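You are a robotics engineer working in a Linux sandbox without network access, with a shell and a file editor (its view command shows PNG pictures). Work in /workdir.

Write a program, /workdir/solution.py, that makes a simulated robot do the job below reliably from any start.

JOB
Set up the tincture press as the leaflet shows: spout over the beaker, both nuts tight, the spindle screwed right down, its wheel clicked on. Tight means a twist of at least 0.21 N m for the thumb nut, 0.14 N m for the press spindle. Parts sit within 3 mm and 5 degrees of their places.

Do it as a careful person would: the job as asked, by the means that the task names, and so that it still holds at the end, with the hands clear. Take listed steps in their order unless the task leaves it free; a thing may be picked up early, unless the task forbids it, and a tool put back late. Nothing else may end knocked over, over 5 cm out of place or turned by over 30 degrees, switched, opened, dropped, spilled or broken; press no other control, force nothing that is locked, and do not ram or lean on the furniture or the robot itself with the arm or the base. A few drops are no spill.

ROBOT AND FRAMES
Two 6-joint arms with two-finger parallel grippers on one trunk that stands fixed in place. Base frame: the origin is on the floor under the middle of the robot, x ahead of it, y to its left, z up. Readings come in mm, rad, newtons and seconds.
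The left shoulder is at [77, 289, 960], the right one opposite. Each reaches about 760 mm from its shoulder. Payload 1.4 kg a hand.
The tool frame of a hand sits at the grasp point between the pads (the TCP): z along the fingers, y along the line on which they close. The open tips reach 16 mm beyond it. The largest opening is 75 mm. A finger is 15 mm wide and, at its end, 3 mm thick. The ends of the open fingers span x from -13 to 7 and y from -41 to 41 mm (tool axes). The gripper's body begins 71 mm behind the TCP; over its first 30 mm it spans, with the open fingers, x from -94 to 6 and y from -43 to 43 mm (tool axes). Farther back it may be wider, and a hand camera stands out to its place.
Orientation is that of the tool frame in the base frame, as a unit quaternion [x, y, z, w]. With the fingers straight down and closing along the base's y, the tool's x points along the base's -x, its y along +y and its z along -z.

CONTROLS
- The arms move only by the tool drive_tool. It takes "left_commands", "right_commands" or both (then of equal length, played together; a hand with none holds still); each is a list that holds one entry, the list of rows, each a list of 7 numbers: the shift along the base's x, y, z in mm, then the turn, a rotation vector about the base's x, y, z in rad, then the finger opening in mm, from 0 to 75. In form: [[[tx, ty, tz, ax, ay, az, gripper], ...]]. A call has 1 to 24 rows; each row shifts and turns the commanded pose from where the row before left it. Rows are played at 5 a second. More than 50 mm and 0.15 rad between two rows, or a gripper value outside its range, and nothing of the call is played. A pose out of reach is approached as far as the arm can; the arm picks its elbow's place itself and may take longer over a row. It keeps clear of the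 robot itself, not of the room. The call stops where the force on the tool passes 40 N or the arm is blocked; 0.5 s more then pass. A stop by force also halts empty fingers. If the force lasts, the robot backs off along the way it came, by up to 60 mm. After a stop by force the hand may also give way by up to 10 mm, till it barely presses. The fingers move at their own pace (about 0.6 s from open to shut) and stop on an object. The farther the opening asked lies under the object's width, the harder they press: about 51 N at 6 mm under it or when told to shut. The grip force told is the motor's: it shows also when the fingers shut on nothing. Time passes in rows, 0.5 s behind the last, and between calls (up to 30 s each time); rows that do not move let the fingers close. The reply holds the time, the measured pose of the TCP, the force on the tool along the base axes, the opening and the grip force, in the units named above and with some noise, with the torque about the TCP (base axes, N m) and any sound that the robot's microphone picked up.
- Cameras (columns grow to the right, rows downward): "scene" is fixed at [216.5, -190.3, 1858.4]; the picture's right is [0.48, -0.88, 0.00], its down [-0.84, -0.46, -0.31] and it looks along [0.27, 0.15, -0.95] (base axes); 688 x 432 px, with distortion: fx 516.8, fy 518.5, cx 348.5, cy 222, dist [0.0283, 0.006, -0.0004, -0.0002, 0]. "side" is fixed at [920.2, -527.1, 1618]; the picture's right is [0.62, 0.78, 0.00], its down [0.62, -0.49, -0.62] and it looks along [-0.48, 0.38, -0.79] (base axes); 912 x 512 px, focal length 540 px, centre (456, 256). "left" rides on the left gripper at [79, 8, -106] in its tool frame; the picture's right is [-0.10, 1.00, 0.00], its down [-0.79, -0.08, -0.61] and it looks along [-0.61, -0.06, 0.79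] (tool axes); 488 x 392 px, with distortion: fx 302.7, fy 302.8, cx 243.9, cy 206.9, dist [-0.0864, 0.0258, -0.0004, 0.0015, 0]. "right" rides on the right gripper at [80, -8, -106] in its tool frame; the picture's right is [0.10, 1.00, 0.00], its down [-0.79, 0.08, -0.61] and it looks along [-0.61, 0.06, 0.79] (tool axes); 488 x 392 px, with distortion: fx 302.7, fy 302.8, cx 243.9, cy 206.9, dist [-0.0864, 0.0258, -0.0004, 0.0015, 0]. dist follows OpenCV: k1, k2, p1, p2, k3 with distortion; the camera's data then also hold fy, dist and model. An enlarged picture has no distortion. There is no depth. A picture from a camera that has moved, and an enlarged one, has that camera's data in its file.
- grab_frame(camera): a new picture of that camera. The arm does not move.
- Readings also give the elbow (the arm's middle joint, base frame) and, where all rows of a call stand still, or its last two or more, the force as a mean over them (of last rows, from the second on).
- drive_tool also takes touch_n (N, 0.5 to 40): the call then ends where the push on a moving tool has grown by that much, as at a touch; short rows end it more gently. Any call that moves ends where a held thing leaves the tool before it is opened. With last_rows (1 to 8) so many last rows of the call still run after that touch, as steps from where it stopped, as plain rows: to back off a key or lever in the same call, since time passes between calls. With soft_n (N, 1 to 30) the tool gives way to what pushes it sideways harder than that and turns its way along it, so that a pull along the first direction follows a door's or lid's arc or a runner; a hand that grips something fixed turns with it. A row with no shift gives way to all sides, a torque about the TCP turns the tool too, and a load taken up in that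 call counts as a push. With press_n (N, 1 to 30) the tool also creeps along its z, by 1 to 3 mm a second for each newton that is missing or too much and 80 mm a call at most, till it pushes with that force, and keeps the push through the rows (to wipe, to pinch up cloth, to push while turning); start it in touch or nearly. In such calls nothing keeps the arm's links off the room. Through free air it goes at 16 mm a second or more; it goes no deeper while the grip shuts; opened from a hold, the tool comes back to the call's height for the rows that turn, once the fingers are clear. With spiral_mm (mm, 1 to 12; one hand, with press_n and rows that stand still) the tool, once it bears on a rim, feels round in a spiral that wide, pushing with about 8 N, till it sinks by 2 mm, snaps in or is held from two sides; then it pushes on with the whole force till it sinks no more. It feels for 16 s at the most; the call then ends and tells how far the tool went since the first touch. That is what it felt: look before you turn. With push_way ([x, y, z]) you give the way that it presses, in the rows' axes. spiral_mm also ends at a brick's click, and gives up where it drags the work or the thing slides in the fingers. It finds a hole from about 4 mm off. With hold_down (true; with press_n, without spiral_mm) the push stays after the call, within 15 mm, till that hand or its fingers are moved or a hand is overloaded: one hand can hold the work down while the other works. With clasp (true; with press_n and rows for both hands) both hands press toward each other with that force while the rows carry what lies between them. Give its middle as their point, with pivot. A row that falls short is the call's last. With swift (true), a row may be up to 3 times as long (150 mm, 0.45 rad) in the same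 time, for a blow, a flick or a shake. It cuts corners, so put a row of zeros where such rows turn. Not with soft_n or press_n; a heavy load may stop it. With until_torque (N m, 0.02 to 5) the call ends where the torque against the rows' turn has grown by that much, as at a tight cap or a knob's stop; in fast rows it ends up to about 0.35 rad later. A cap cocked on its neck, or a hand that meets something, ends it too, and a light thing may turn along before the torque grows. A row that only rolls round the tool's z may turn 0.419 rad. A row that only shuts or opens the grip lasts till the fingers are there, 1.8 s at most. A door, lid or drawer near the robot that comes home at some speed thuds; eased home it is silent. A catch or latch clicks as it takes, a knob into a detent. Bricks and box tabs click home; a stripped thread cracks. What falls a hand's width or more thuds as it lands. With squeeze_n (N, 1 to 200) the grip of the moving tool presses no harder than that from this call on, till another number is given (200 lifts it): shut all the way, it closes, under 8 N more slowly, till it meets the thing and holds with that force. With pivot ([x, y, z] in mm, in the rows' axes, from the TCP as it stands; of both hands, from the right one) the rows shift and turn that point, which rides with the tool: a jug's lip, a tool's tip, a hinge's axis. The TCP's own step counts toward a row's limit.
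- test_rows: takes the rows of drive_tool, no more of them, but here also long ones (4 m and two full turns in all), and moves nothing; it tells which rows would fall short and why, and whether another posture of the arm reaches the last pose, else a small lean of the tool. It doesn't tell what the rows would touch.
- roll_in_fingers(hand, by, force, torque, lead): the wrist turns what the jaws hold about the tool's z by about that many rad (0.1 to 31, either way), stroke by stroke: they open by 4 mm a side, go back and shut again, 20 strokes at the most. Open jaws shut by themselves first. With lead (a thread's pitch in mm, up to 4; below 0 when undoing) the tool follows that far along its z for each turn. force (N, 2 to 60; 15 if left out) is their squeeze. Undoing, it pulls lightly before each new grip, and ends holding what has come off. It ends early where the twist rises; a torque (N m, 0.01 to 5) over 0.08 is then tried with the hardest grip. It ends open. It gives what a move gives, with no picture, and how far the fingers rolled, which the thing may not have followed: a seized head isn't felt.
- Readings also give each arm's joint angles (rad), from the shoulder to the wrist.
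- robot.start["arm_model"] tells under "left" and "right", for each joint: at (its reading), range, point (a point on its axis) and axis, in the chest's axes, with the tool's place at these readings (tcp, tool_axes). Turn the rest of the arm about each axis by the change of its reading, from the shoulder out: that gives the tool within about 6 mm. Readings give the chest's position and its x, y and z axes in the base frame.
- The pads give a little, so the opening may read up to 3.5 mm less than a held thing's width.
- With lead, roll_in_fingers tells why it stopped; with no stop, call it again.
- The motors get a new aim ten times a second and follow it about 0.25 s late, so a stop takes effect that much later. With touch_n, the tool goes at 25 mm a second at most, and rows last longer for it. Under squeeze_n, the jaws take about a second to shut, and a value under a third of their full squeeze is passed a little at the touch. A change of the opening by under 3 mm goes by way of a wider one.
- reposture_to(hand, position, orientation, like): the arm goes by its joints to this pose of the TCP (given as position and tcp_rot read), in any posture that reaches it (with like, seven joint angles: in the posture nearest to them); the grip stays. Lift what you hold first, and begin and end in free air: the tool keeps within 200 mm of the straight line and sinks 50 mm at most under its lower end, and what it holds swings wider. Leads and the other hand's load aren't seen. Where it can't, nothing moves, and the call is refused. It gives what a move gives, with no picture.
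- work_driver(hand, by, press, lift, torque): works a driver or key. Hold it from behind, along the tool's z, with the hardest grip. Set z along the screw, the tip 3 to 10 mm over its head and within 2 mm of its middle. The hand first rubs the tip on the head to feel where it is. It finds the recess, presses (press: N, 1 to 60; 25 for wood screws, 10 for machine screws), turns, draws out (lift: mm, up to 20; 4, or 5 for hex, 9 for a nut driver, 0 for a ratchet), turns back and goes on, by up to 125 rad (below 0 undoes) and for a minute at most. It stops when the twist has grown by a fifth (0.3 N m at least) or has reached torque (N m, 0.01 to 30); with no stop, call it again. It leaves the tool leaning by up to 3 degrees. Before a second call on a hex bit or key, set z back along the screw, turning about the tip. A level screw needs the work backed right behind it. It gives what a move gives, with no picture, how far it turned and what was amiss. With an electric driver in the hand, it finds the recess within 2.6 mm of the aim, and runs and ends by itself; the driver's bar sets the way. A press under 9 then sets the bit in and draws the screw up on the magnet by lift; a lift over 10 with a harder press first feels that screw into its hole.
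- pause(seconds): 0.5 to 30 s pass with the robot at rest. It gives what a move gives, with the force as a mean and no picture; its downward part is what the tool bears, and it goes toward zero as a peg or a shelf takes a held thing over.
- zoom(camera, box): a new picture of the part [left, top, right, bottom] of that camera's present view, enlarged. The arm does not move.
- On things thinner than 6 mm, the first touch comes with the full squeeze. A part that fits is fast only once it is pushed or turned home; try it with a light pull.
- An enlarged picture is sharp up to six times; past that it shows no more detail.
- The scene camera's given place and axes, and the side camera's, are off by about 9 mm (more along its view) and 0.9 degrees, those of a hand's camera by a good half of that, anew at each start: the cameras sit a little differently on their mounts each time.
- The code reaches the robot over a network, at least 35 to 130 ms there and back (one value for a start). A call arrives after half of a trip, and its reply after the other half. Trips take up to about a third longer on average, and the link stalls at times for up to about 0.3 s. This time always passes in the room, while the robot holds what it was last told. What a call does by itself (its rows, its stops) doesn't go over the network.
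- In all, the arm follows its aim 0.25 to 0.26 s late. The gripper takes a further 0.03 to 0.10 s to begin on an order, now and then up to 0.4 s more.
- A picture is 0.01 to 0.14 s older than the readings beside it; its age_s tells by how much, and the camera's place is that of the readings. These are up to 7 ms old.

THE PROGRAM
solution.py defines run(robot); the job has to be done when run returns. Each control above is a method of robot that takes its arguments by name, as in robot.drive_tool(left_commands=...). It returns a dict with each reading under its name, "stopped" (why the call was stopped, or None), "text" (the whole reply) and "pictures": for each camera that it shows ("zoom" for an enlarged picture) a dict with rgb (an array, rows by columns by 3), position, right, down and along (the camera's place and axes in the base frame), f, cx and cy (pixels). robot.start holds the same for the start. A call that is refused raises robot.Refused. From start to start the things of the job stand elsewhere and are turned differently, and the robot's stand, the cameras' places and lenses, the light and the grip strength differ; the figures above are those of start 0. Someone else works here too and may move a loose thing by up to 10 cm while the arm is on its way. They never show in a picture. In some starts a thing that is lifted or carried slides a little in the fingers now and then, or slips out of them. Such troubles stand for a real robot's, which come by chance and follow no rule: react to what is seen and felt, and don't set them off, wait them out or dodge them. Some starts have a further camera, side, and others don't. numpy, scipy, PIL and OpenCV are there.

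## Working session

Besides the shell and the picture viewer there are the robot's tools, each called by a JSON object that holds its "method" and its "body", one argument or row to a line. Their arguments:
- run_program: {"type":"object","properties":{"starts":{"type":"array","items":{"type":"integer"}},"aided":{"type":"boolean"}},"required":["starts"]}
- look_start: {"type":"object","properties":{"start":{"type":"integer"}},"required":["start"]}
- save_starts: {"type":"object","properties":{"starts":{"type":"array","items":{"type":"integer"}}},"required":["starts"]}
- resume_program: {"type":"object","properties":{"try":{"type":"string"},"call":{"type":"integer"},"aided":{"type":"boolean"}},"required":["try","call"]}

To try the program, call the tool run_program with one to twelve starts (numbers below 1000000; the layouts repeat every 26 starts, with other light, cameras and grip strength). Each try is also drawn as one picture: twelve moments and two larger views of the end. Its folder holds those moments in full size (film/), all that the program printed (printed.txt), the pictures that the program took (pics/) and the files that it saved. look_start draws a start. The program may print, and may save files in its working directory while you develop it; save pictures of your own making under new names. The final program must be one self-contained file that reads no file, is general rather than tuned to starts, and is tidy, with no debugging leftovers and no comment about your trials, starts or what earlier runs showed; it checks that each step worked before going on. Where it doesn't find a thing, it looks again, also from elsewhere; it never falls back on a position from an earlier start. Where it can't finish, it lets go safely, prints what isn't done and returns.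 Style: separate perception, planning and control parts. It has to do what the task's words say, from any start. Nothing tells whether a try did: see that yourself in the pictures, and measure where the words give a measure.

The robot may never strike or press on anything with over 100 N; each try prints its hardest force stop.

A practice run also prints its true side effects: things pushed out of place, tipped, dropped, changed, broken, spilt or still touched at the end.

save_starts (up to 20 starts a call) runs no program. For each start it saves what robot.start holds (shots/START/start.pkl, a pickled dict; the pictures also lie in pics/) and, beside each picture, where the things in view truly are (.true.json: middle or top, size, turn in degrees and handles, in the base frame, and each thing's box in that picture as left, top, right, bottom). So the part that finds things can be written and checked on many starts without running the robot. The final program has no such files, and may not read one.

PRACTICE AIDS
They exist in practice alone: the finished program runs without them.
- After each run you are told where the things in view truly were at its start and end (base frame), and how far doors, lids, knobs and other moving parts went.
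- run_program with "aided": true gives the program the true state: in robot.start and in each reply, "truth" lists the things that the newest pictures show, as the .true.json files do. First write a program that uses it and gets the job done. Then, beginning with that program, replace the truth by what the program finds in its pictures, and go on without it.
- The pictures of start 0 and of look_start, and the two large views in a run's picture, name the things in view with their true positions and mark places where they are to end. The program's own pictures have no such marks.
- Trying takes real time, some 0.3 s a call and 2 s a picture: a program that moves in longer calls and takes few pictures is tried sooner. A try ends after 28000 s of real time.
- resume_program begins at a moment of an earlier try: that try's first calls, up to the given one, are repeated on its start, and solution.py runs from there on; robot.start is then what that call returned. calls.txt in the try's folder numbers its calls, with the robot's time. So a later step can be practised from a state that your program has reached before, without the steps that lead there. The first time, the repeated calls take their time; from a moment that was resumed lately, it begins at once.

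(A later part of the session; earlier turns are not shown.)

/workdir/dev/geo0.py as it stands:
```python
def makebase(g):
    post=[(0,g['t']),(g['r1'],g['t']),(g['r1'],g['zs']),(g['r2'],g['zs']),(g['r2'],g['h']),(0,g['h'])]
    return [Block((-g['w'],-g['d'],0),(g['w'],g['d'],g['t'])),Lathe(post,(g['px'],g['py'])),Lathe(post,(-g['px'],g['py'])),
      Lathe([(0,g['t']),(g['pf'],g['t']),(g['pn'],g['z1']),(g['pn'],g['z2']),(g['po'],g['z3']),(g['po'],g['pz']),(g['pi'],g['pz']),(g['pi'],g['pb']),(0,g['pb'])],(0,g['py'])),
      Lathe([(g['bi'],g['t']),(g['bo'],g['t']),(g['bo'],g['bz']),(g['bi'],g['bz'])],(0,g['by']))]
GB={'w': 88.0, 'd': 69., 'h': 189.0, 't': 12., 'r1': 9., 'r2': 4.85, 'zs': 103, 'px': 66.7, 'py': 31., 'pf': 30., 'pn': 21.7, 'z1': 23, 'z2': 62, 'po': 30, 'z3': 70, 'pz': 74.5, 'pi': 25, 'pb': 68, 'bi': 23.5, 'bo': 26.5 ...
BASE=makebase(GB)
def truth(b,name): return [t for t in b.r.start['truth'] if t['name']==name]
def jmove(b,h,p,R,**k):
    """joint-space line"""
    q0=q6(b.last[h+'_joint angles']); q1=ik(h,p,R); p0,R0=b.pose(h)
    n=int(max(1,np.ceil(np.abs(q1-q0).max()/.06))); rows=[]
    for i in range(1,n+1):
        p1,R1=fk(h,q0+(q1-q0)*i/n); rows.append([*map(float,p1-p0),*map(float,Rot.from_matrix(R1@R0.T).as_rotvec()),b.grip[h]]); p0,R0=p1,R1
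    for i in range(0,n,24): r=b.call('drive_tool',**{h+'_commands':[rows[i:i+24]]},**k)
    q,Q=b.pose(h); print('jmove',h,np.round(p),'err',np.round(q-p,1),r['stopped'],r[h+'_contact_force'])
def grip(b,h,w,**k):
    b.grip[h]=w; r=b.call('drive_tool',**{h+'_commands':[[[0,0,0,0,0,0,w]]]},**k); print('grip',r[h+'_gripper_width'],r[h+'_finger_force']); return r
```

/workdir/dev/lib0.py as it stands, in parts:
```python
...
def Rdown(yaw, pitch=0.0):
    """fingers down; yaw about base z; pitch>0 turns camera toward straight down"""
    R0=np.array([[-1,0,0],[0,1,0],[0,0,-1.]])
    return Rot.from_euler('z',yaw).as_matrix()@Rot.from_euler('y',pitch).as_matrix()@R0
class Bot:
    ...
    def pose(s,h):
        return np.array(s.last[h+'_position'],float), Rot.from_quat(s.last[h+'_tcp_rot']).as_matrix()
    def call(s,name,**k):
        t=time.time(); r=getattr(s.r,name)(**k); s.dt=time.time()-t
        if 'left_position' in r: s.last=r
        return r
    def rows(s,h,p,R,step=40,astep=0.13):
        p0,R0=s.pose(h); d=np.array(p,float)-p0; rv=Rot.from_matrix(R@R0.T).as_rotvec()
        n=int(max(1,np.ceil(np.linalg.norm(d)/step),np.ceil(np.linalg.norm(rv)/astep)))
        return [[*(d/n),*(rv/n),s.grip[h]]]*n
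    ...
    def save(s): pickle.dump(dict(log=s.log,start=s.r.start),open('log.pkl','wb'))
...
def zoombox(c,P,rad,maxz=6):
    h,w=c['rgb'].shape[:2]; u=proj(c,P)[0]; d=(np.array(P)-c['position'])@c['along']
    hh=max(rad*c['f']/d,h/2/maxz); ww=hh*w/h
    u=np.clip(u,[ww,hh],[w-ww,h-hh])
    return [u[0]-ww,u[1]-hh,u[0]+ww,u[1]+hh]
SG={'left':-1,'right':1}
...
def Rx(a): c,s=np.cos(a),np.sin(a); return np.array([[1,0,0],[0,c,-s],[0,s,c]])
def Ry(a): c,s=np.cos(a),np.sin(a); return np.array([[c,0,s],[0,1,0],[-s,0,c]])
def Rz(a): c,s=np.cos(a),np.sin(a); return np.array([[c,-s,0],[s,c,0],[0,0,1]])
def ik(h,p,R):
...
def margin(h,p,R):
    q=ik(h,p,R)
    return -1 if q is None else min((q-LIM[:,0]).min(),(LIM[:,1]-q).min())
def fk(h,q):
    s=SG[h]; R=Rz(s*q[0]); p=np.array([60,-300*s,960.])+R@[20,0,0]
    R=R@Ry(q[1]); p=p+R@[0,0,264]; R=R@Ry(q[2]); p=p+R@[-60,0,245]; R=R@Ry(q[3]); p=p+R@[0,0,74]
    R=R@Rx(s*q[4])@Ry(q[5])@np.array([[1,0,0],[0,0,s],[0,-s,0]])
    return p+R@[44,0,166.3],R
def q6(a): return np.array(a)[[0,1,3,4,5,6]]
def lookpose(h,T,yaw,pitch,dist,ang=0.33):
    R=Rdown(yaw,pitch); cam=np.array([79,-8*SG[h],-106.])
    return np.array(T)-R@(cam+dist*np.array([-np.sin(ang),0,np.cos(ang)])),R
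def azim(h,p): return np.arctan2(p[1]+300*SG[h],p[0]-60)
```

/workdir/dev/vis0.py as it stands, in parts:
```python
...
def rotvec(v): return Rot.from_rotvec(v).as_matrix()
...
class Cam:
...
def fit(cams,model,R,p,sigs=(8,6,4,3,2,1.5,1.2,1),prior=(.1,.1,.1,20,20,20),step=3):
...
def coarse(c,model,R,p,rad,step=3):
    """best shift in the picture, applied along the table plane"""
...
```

View /tmp/m.png

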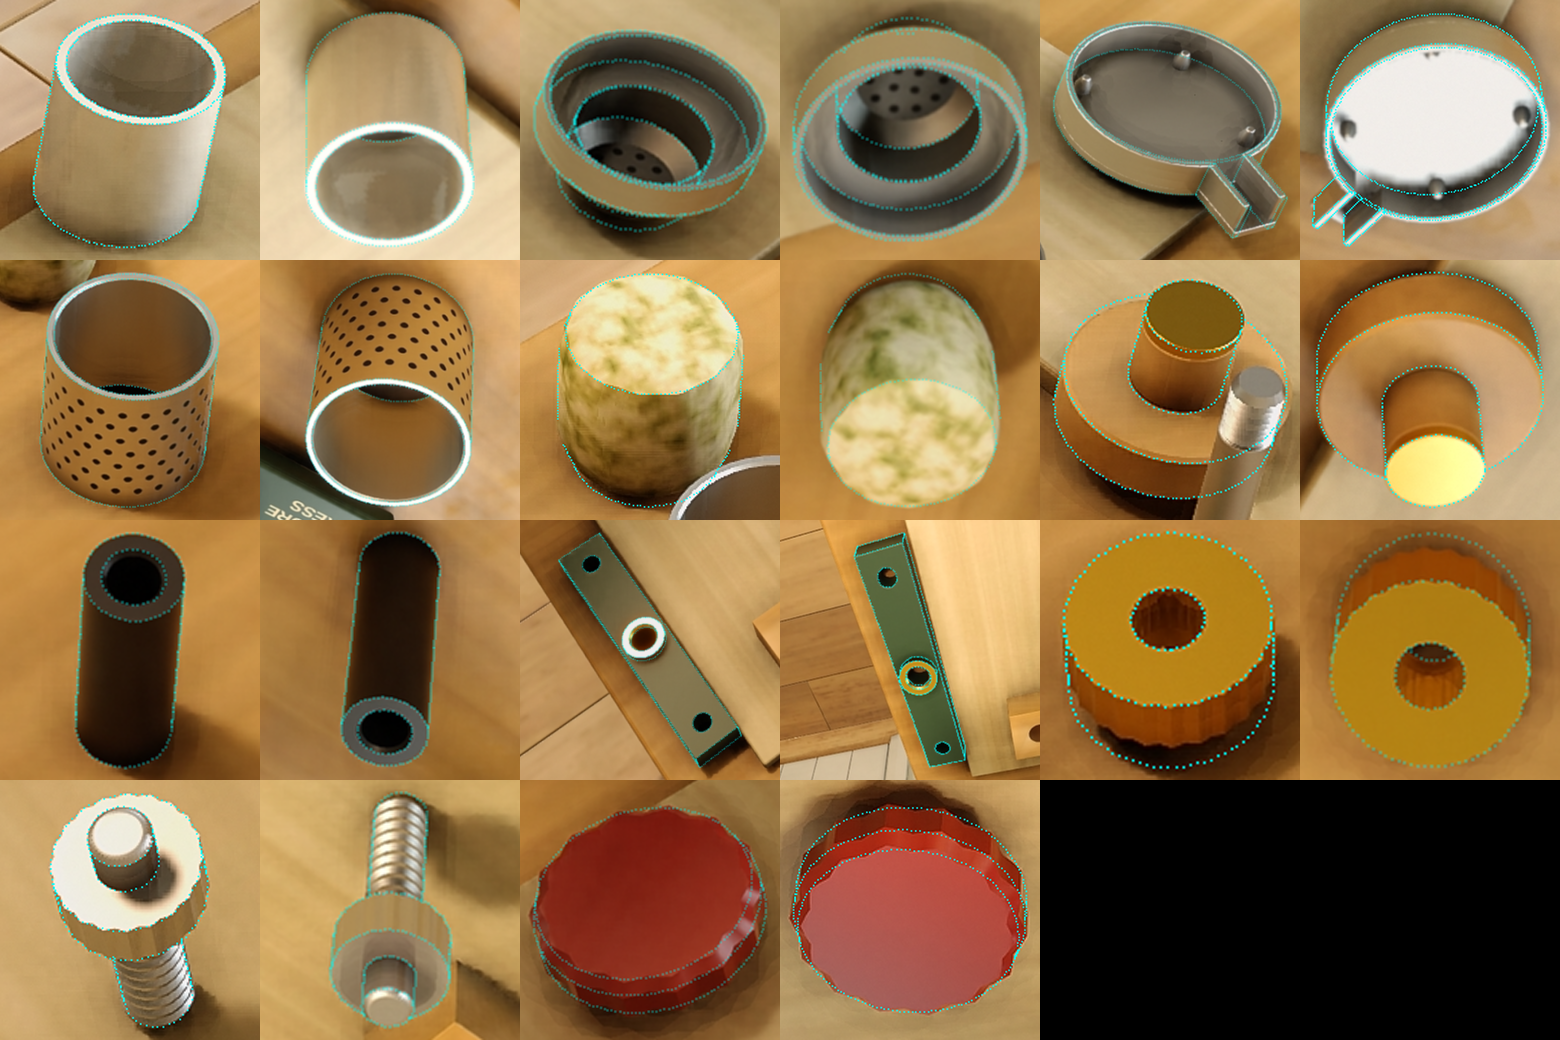

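```bash
cd /workdir
cat >> dev/geo0.py <<'EOF'
GB.update({'t':11.8,'px':66.3,'py':31.3,'zs':103.8,'pn':21.9,'z2':60.5,'z3':69.3,'pz':74.9,'pi':24.9,'pb':69,'bi':23.3,'bo':26.9,'bz':17.5,'by':-39.3}); BASE=makebase(GB)
def camnow(b,h):
    c=dict(b.r.start['pictures'][h]); q,Q=b.pose(h); p0=np.array(b.r.start[h+'_position']); E=Q@Rot.from_quat(b.r.start[h+'_tcp_rot']).as_matrix().T
    c['position']=q+E@(c['position']-p0)
    for k in('right','down','along'): c[k]=E@c[k]
    return c
EOF
cat dev/lib0.py dev/vis0.py dev/geo0.py > solution.py; cat >> solution.py <<'EOF'
def run(robot):
    b=Bot(robot); np.set_printoptions(precision=1,suppress=True,linewidth=200); rng=np.random.default_rng(0)
    cmd={h:list(b.pose(h)) for h in SG}
    def go(h,q1,n=None):
        q0=ik(h,*cmd[h]); n=n or int(max(1,np.ceil(np.abs(q1-q0).max()/.06))); rows=[]; p0,R0=cmd[h]
        for i in range(1,n+1):
            p1,R1=fk(h,q0+(q1-q0)*i/n); rows.append([*map(float,p1-p0),*map(float,Rot.from_matrix(R1@R0.T).as_rotvec()),75]); p0,R0=p1,R1
        for i in range(0,n,24): r=b.call('drive_tool',**{h+'_commands':[rows[i:i+24]]})
        cmd[h]=[p0,R0]; return r
    park={'left':([200,520,1000],Rdown(1.)),'right':([200,-520,1000],Rdown(-1.))}
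    for h in SG: go(h,ik(h,*park[h]))
    t=truth(b,'press base')[0]; T=np.array([*t['centre'][:2],790.])
    def snap(h,tag): b.snap(h,zoombox(camnow(b,h),T,135),tag); b.log[-1]['qc']=ik(h,*cmd[h])
    for h in SG:
        q=ik(h,*lookpose(h,T,0,-.15,330))
        print(h,q,margin(h,*fk(h,q)))
        for j in range(6):
            for s in (1,-1):
                go(h,q-s*.06*np.eye(6)[j]); go(h,q,3); snap(h,f'b{j}{s}')
        if h=='left':
            for k in [.004]*5+[-.004]*12+[0,0]+[.03,0,0,-.01,-.01]:
                q=q+k; r=go(h,q); print(k,(q6(r[h+'_joint angles'])-q)*1000,(ik(h,*b.pose(h))-q)*1000,r[h+'_contact_force'])
            for k in range(3): r=b.call('pause',seconds=3); print('pause',(q6(r[h+'_joint angles'])-q)*1000)
        n=0
        while n<16:
            p,R=lookpose(h,T,azim(h,T)+rng.uniform(-1.9,1.9),rng.uniform(-.9,.3),rng.uniform(270,420))
            if margin(h,p,R)<0.05 or min(p[2],(R@[-94,0,-71]+p)[2],(R@[85,0,-120]+p)[2])<975 or p[0]<170: continue
            go(h,ik(h,p,R)); snap(h,'r'); n+=1
        go(h,ik(h,*park[h]))
    b.save()
EOF
```

```text
(no output)
```

{"method": "run_program", "body": {
  "starts": [15],
  "aided": true
}}

```text
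start 15: the program ran to its end; ended at 263 s after 180 calls; force stops 0; side effects: none; picture: runs/011_start15/film.png
truly, at the start (base frame, mm): press base middle [389.0, -52.0, 834.0], turned 18.0 degrees; porcelain beaker middle [315.0, 132.0, 761.0], turned -176.0 degrees; little strainer middle [576.0, 471.0, 751.0], turned -84.0 degrees; drip pan middle [441.0, 290.0, 759.0], turned -165.0 degrees; punched basket middle [549.0, 284.0, 776.0], turned -136.0 degrees; herb pouch middle [421.0, 141.0, 762.0], turned 8.0 degrees; wooden ram middle [293.0, 235.0, 762.0], turned 146.0 degrees; spacer sleeve middle [580.0, -102.0, 769.0], turned -67.0 degrees; spacer sleeve middle [617.0, -231.0, 777.0], turned 85.0 degrees; cross bar middle [574.0, 77.0, 750.0], turned 82.0 degrees; thumb nut middle [314.0, -207.0, 756.0], turned 57.0 degrees; thumb nut middle [295.0, -316.0, 749.0], turned 119.0 degrees; press spindle middle [597.0, -331.0, 781.0], turned -37.0 degrees; hand wheel middle [319.0, -389.0, 760.0], turned 126.0 degrees; basket parts board middle [465.0, 315.0, 752.0], turned -90.0 degrees; screw parts board middle [465.0, -295.0, 756.0], turned -90.0 degrees
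truly, at the end (base frame, mm): press base middle [389.0, -52.0, 834.0], turned 18.0 degrees; porcelain beaker middle [315.0, 132.0, 761.0], turned -176.0 degrees; little strainer middle [576.0, 471.0, 751.0], turned -84.0 degrees; drip pan middle [441.0, 290.0, 759.0], turned -165.0 degrees; punched basket middle [549.0, 284.0, 776.0], turned -136.0 degrees; herb pouch middle [421.0, 141.0, 762.0], turned 8.0 degrees; wooden ram middle [293.0, 235.0, 762.0], turned 146.0 degrees; spacer sleeve middle [580.0, -102.0, 769.0], turned -67.0 degrees; spacer sleeve middle [617.0, -231.0, 777.0], turned 85.0 degrees; cross bar middle [574.0, 77.0, 750.0], turned 82.0 degrees; thumb nut middle [314.0, -207.0, 756.0], turned 57.0 degrees; thumb nut middle [295.0, -316.0, 749.0], turned 119.0 degrees; press spindle middle [597.0, -331.0, 781.0], turned -37.0 degrees; hand wheel middle [319.0, -389.0, 760.0], turned 126.0 degrees; basket parts board middle [465.0, 315.0, 752.0], turned -90.0 degrees; screw parts board middle [465.0, -295.0, 756.0], turned -90.0 degrees
] [-405.8 -757.9 1142.3 -393.6  -42.5 -145.6] [-0.6, 1.9, 0.1]
0.004 [-401.  -763.9 1147.7 -399.1  -33.6 -144.5] [-401.  -762.9 1147.3 -396.9  -32.1 -142.8] [2.5, 0.1, 2.0]
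-0.004 [-399.  -759.9 1151.7 -393.1  -29.6 -140.5] [-399.7 -759.1 1151.6 -393.   -31.  -141.4] [-2.1, 1.5, -1.4]
-0.004 [-400.  -753.9 1148.7 -384.1  -30.6 -141.5] [-399.4 -755.  1149.5 -385.7  -30.4 -141.1] [-3.7, 1.3, -2.5]
-0.004 [-403.  -749.9 1145.7 -380.1  -33.6 -144.5] [-404.3 -749.7 1146.7 -380.   -34.4 -144. ] [-3.9, 1.7, -3.6]
-0.004 [-406.  -745.9 1146.7 -378.1  -40.6 -145.5] [-405.5 -745.2 1145.3 -375.6  -40.1 -145.5] [-1.6, 0.9, -2.3]
-0.004 [-405.  -743.9 1145.7 -374.1  -39.6 -143.5] [-404.7 -743.4 1145.2 -373.5  -40.4 -142.5] [-0.6, -1.4, -0.8]
-0.004 [-412.  -737.9 1142.7 -368.1  -49.6 -146.5] [-411.4 -738.2 1142.5 -369.5  -50.8 -147. ] [-1.5, -1.1, -2.4]
-0.004 [-413.  -733.9 1135.7 -366.1  -51.6 -145.5] [-412.6 -733.3 1133.7 -363.2  -50.3 -146.4] [-1.2, 0.4, -3.2]
-0.004 [-413.  -729.9 1130.7 -362.1  -55.6 -150.5] [-413.7 -732.2 1133.  -361.7  -57.3 -151.2] [-5.2, 0.8, -5.2]
-0.004 [-414.  -727.9 1129.7 -358.1  -60.6 -151.5] [-412.9 -727.4 1129.2 -356.9  -59.1 -150.3] [-0.6, -1.3, -2.1]
-0.004 [-417.  -721.9 1117.7 -352.1  -61.6 -152.5] [-416.4 -722.4 1118.1 -352.4  -61.3 -151.7] [-3.0, 0.9, -4.2]
-0.004 [-420.  -719.9 1116.7 -348.1  -68.6 -159.5] [-419.  -719.3 1116.8 -349.1  -68.4 -159.8] [-1.3, -1.3, -2.3]
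-0.004 [-421.  -715.9 1111.7 -344.1  -72.6 -158.5] [-421.7 -714.5 1110.3 -343.6  -74.1 -159.9] [-1.1, 0.6, -2.3]
0 [-423.  -715.9 1110.7 -344.1  -76.6 -158.5] [-423.2 -712.6 1107.4 -340.9  -75.2 -159.4] [-0.7, -1.2, -2.2]
0 [-423.  -715.9 1110.7 -344.1  -76.6 -158.5] [-423.2 -712.6 1107.4 -340.9  -75.2 -159.4] [0.3, -0.5, -2.2]
0.03 [-416.  -748.9 1144.7 -381.1  -54.6 -157.5] [-415.  -748.6 1144.9 -381.5  -52.9 -155. ] [2.2, -0.3, 1.6]
0 [-413.  -748.9 1148.7 -381.1  -52.6 -153.5] [-414.3 -747.4 1146.6 -380.   -53.5 -156.1] [3.5, 0.1, 1.3]
0 [-413.  -748.9 1148.7 -381.1  -52.6 -153.5] [-413.9 -747.6 1146.8 -380.   -53.5 -155.7] [3.2, -0.4, 1.5]
-0.01 [-413.  -738.9 1146.7 -371.1  -54.6 -152.5] [-411.9 -738.7 1146.3 -371.2  -55.  -153.7] [0.0, -1.7, -0.4]
-0.01 [-417.  -728.9 1133.7 -359.1  -60.6 -154.5] [-416.3 -727.2 1131.8 -357.9  -59.9 -155.6] [-0.3, -0.6, -3.0]
pause [-417.  -728.9 1133.7 -361.1  -60.6 -154.5]
pause [-417.  -728.9 1131.7 -361.1  -60.6 -154.5]
pause [-417.  -728.9 1131.7 -361.1  -60.6 -154.5]
right [0.7 0.4 1.3 1.4 1.7 0.7] 0.18568182941651012
```

```bash
cd /workdir; cat > dev/cal0.py <<'EOF'
import sys; sys.path.insert(0,'/workdir/dev')
from vis0 import *; from mont import *; from lib0 import *
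from scipy.optimize import least_squares
exec(open('/workdir/dev/geo0.py').read())
np.set_printoptions(precision=1,suppress=True,linewidth=200)
def load(d,cen,yaw):
    import os
    if os.path.exists(d+'/fit.pkl'): return pickle.load(open(d+'/fit.pkl','rb'))
    L=pickle.load(open(d+'/log.pkl','rb'))['log']; O=[]
    for l in L:
        h=l['cam']
        if h not in SG: continue
        c=Cam(l); R=Rz(np.radians(yaw)); p=np.array([*cen,740.])
        p,s=coarse(c,BASE,R,p,90); R,p,s=fit([c],BASE,R,p,sigs=(8,6,6,4,4,3,3,2,2,1.5,1))
        tp=np.array(l['read'][h+'_position']); tR=Rot.from_quat(l['read'][h+'_tcp_rot']).as_matrix()
        O.append(dict(h=h,tag=l['tag'],s=s,q=q6(l['read'][h+'_joint angles']),qc=l.get('qc'),tp=tp,tR=tR,cp=c.pos,cR=c.R,R=R,p=p))
    pickle.dump(O,open(d+'/fit.pkl','wb')); return O
if __name__=='__main__':
    O=load('runs/011_start15',(389,-52),18)
    for o in O:
        if o['h']=='right' and o['tag'][0]=='b': print(o['tag'],'%.2f'%o['s'],(o['q']-o['qc'])*1000,(ik('right',o['tp'],o['tR'])-o['qc'])*1000,o['p']-[389,-52,740],Rot.from_matrix(o['R']@Rz(np.radians(-18))).as_rotvec()*1000)
    o=O[-1]; print(o['tR'].T@(o['cp']-o['tp']), (o['tR'].T@o['cR']).round(4).tolist(), o['tR'].tolist()[0])
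EOF
python3 dev/cal0.py
```

```text
b01 0.72 [-5.5 -4.  -2.6  2.7 -7.  -1.9] [-4.6 -5.4 -2.   1.8 -6.2 -0.5] [11.1 12.9  4.7] [ 44.9 -26.6 -91.7]
b0-1 0.73 [ 3.5 -6.   0.4  0.7 -7.  -1.9] [ 4.  -5.3  2.2 -0.8 -7.1 -1.8] [11.9 10.7  4.6] [ 45.1 -25.3 -96.9]
b11 0.73 [  3.5 -13.    0.4   0.7  -3.    0.1] [  3.5 -14.2   2.9  -1.2  -1.8   1. ] [11.8 11.   4.5] [ 45.8 -24.9 -96.2]
b1-1 0.72 [ 1.5 12.   4.4 -1.3 -3.  -1.9] [ 1.1 12.8  3.4 -1.9 -4.9 -3.9] [11.9 10.7  5. ] [ 45.5 -27.1 -96.7]
b21 0.73 [ 1.5  5.  -4.6 -1.3 -3.  -1.9] [ 0.8  5.4 -4.8 -1.9 -4.2 -1. ] [11.6 11.3  4.9] [ 46.3 -25.8 -96.4]
b2-1 0.73 [ 3.5  3.   9.4  0.7 -1.   2.1] [ 3.4  2.5 10.5 -1.2 -1.8  2.1] [11.3 11.   5.1] [ 45.  -26.3 -95.4]
b31 0.73 [ -0.5   3.    4.4 -10.3  -3.    0.1] [ 0.6  3.6  3.4 -9.7 -2.8  0.6] [11.4 11.   4.7] [ 46.5 -25.6 -95.9]
b3-1 0.73 [-0.5  3.   2.4  7.7 -1.   0.1] [ 0.5  0.3  6.1  5.1 -2.1 -0.8] [12.1 11.5  4.9] [ 45.5 -27.1 -96. ]
b41 0.73 [ 1.5  3.  -2.6  7.7 -7.   0.1] [ 1.1  4.6 -5.3  8.2 -6.5 -0.2] [12.1 10.8  4.8] [ 44.8 -26.8 -96.3]
b4-1 0.71 [ 1.5  3.  -2.6  2.7  7.   0.1] [ 2.3  3.1 -4.4  3.6  8.9 -0.1] [11.5 12.4  4.7] [ 48.3 -25.7 -96.1]
b51 0.73 [ 1.5  3.  -2.6  3.7  6.  -8.9] [ 2.2  4.  -3.5  4.3  5.8 -7.9] [11.3 12.1  4.8] [ 47.  -25.7 -95.6]
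b5-1 0.72 [-0.5  3.  -2.6  2.7  4.   4.1] [-0.2  2.8 -2.9  2.8  3.3  3.8] [12.  11.6  4.9] [ 46.8 -26.1 -95.6]
[  79.5   -7.9 -105.8] [[0.0984, -0.7866, -0.6095], [0.9951, 0.0783, 0.0597], [0.0007, -0.6125, 0.7905]] [-0.9761650942735822, 0.011274428428280272, 0.2167362359769671]
```

```bash
cd /workdir; cat > /tmp/c.py <<'EOF'
import sys; sys.path.insert(0,'/workdir/dev')
from cal0 import *
def chain(h,q):
    s=SG[h]; R=Rz(s*q[0]); P=[np.array([60,-300*s,960.])]; A=[np.array([0,0,s])]; p=P[0]+R@[20,0,0]
    for i,l in ((1,[0,0,264]),(2,[-60,0,245]),(3,[0,0,74])):
        P.append(p); A.append(R[:,1]); R=R@Ry(q[i]); p=p+R@l
    P.append(p); A.append(s*R[:,0]); R=R@Rx(s*q[4]); P.append(p); A.append(R[:,1])
    return np.array(P),np.array(A)
def grav(h,q):
    P,A=chain(h,q); p,R=fk(h,q); C=[(1,(P[1]+P[2])/2,1.2),(2,(P[2]+P[3])/2,.9),(3,P[4],.45),(5,p+R@[-44,0,-110],.8)]
    return np.array([sum(A[j]@np.cross(c-P[j],[0,0,-9.81*m]) for k,c,m in C if k>=j)/1000 for j in range(6)])
for d,cen,yaw in (('runs/011_start15',(389,-52),18),('runs/006_start1',(314,43),-83)):
  O=load(d,cen,yaw)
  for h in SG:
    V=[o for o in O if o['h']==h and o['s']>.55 and (o['tag']!='b' )]
    V=[o for o in V if o['tag'] in('r','base') or (h=='right' and o['tag'][1]=='0')]
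    for mode in (0,1,2):
        def res(x):
            out=[]
            for o in V:
                dq=x[:6]/1000
                if mode>=1: dq=dq+np.r_[0,x[12:16],0]/1000*grav(h,o['q'])
                if mode>=2 and o['qc'] is not None and abs(o['qc']-o['q']).max()<.05: dq=dq-np.array([x[16],0,0,0,x[17],x[18]])/1000*np.clip((o['qc']-o['q'])/.004,-1,1)
                p0,R0=fk(h,o['q']); p1,R1=fk(h,o['q']+dq); E=R1@R0.T
                cp=p1+E@(o['cp']-p0)+R1@x[6:9]; cR=E@o['cR']@rotvec(x[9:12]/1000); F=cR@o['cR'].T
                out+=[*(cp+F@(o['p']+[0,0,60]-o['cp'])-[*cen,800]),*(Rot.from_matrix(F@o['R']@Rz(np.radians(-yaw))).as_rotvec()*1000/3)]
            return np.r_[out,x[:6]/50,x[6:9]/4,x[9:12]/9,x[12:16]/10,x[16:]/4]
        r=least_squares(res,np.zeros(19),loss='soft_l1'); e=r.fun[:-19].reshape(-1,6)*[1,1,1,3,3,3]
        print(d[-8:],h,len(V),mode,'med',np.median(abs(e),0)*1.48,'x',r.x)
EOF
python3 /tmp/c.py
```

```text
_start15 left 10 0 med [2.3 0.5 1.6 2.3 2.1 6.5] x [ 13.6   6.2  -5.5  16.7  69.8 -74.8  -9.3   1.6   3.3  -6.9  -1.4  -0.6   0.    0.    0.    0.    0.    0.    0. ]
_start15 left 10 1 med [1.8 0.5 1.6 2.3 2.6 6.5] x [ 14.7   6.9 -31.7  21.9  69.3 -74.3  -8.9   1.9   3.7  -6.2  -0.5  -0.1   0.1   5.3 -10.9   0.1   0.    0.    0. ]
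_start15 left 10 2 med [1.8 0.5 1.6 2.3 2.6 6.5] x [ 14.7   6.9 -31.7  21.9  69.3 -74.3  -8.9   1.9   3.7  -6.2  -0.5  -0.1   0.1   5.3 -10.9   0.1   0.    0.    0. ]
_start15 right 18 0 med [1.1 1.2 0.9 4.  1.9 5. ] x [  2.7  14.3 -15.1  29.2  19.3 -95.3   4.4  -3.7   0.4  15.3   4.9   3.2   0.    0.    0.    0.    0.    0.    0. ]
_start15 right 18 1 med [0.5 1.1 0.7 3.5 2.2 5.1] x [  1.6  19.3 -30.5  28.2  18.9 -96.7   4.8  -3.3  -0.1  16.9   4.8   3.2  -0.6   3.5  -4.3 -27.1   0.    0.    0. ]
_start15 right 18 2 med [0.4 1.1 0.7 2.8 1.8 1.5] x [  1.7  25.2 -25.5  28.1  18.6 -96.8   5.5  -2.8  -0.8  15.6   3.9   2.6  -1.    1.8  -5.6 -18.6   3.1   0.9   0.3]
6_start1 left 11 0 med [1.6 1.5 1.  5.5 4.  4.8] x [-13.7   9.6  20.5  -0.8  -5.5  -0.2  -9.6  -2.2  -5.    2.5  -0.5   0.9   0.    0.    0.    0.    0.    0.    0. ]
6_start1 left 11 1 med [1.4 1.4 1.3 4.2 4.6 4.7] x [-14.   24.1  -1.8   9.5  -6.   -0.4  -9.4  -2.   -2.5   1.8  -0.7   0.7  -1.9   2.4   6.8  -0.6   0.    0.    0. ]
6_start1 left 11 2 med [1.4 1.4 1.3 4.2 4.6 4.7] x [-14.   24.1  -1.8   9.5  -6.   -0.4  -9.4  -2.   -2.5   1.8  -0.7   0.7  -1.9   2.4   6.8  -0.6   0.    0.    0. ]
6_start1 right 12 0 med [0.6 0.4 0.8 2.4 2.8 3.1] x [-12.   15.4  13.9  20.2  55.4 -58.7   1.3  -0.2  -7.   -3.3  -1.4  -2.4   0.    0.    0.    0.    0.    0.    0. ]
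6_start1 right 12 1 med [0.4 0.5 0.6 1.7 2.5 3. ] x [-11.5  19.2  -7.1  24.6  55.9 -58.2   1.6  -0.2  -6.1  -3.8  -1.1  -2.2  -0.4   3.7  -2.3  -0.9   0.    0.    0. ]
6_start1 right 12 2 med [0.4 0.5 0.6 1.7 2.5 3. ] x [-11.5  19.2  -7.1  24.6  55.9 -58.2   1.6  -0.2  -6.1  -3.8  -1.1  -2.2  -0.4   3.7  -2.3  -0.9   0.    0.    0. ]/workdir/dev/vis0.py:92: RuntimeWarning: Mean of empty slice.
  return R,p,np.concatenate(sc).mean()
numpy/_core/_methods.py:144: RuntimeWarning: invalid value encountered in divide
  ret = ret.dtype.type(ret / rcount)
```

```bash
cd /workdir
cat dev/lib0.py dev/vis0.py dev/geo0.py > solution.py; cat >> solution.py <<'EOF'
import io,contextlib
def run(robot):
  with contextlib.redirect_stdout(io.StringIO()):
    b=Bot(robot)
    for h in SG:
        s=SG[h]; az=-s*2.35; J=np.array([60,-300*s,0])
        jmove(b,h,J+Rz(-s*.3)@[250,0,1015],Rdown(-s*.3))
        for w in (75,40):
            grip(b,h,w); b.snap(h,[122,130,366,326],'finger')
        b.grip[h]=75
        jmove(b,h,J+Rz(az)@[200,0,1015],Rdown(az))
    H,W=robot.start['pictures']['scene']['rgb'].shape[:2]
    r=b.call('grab_frame',camera='scene'); b.snap('scene',None,'full'); b.log[-1]['truth']=r['truth']
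    for i in range(3):
        for j in range(3):
            x,y=j*(W-240)/2,i*(H-151)/2; b.snap('scene',[x,y,x+240,y+151],'tile')
    b.save()
EOF
cat > dev/lastrun.sh <<'EOF'
ls -d /workdir/runs/* | tail -${1:-1}
EOF
```

```text
(no output)
```

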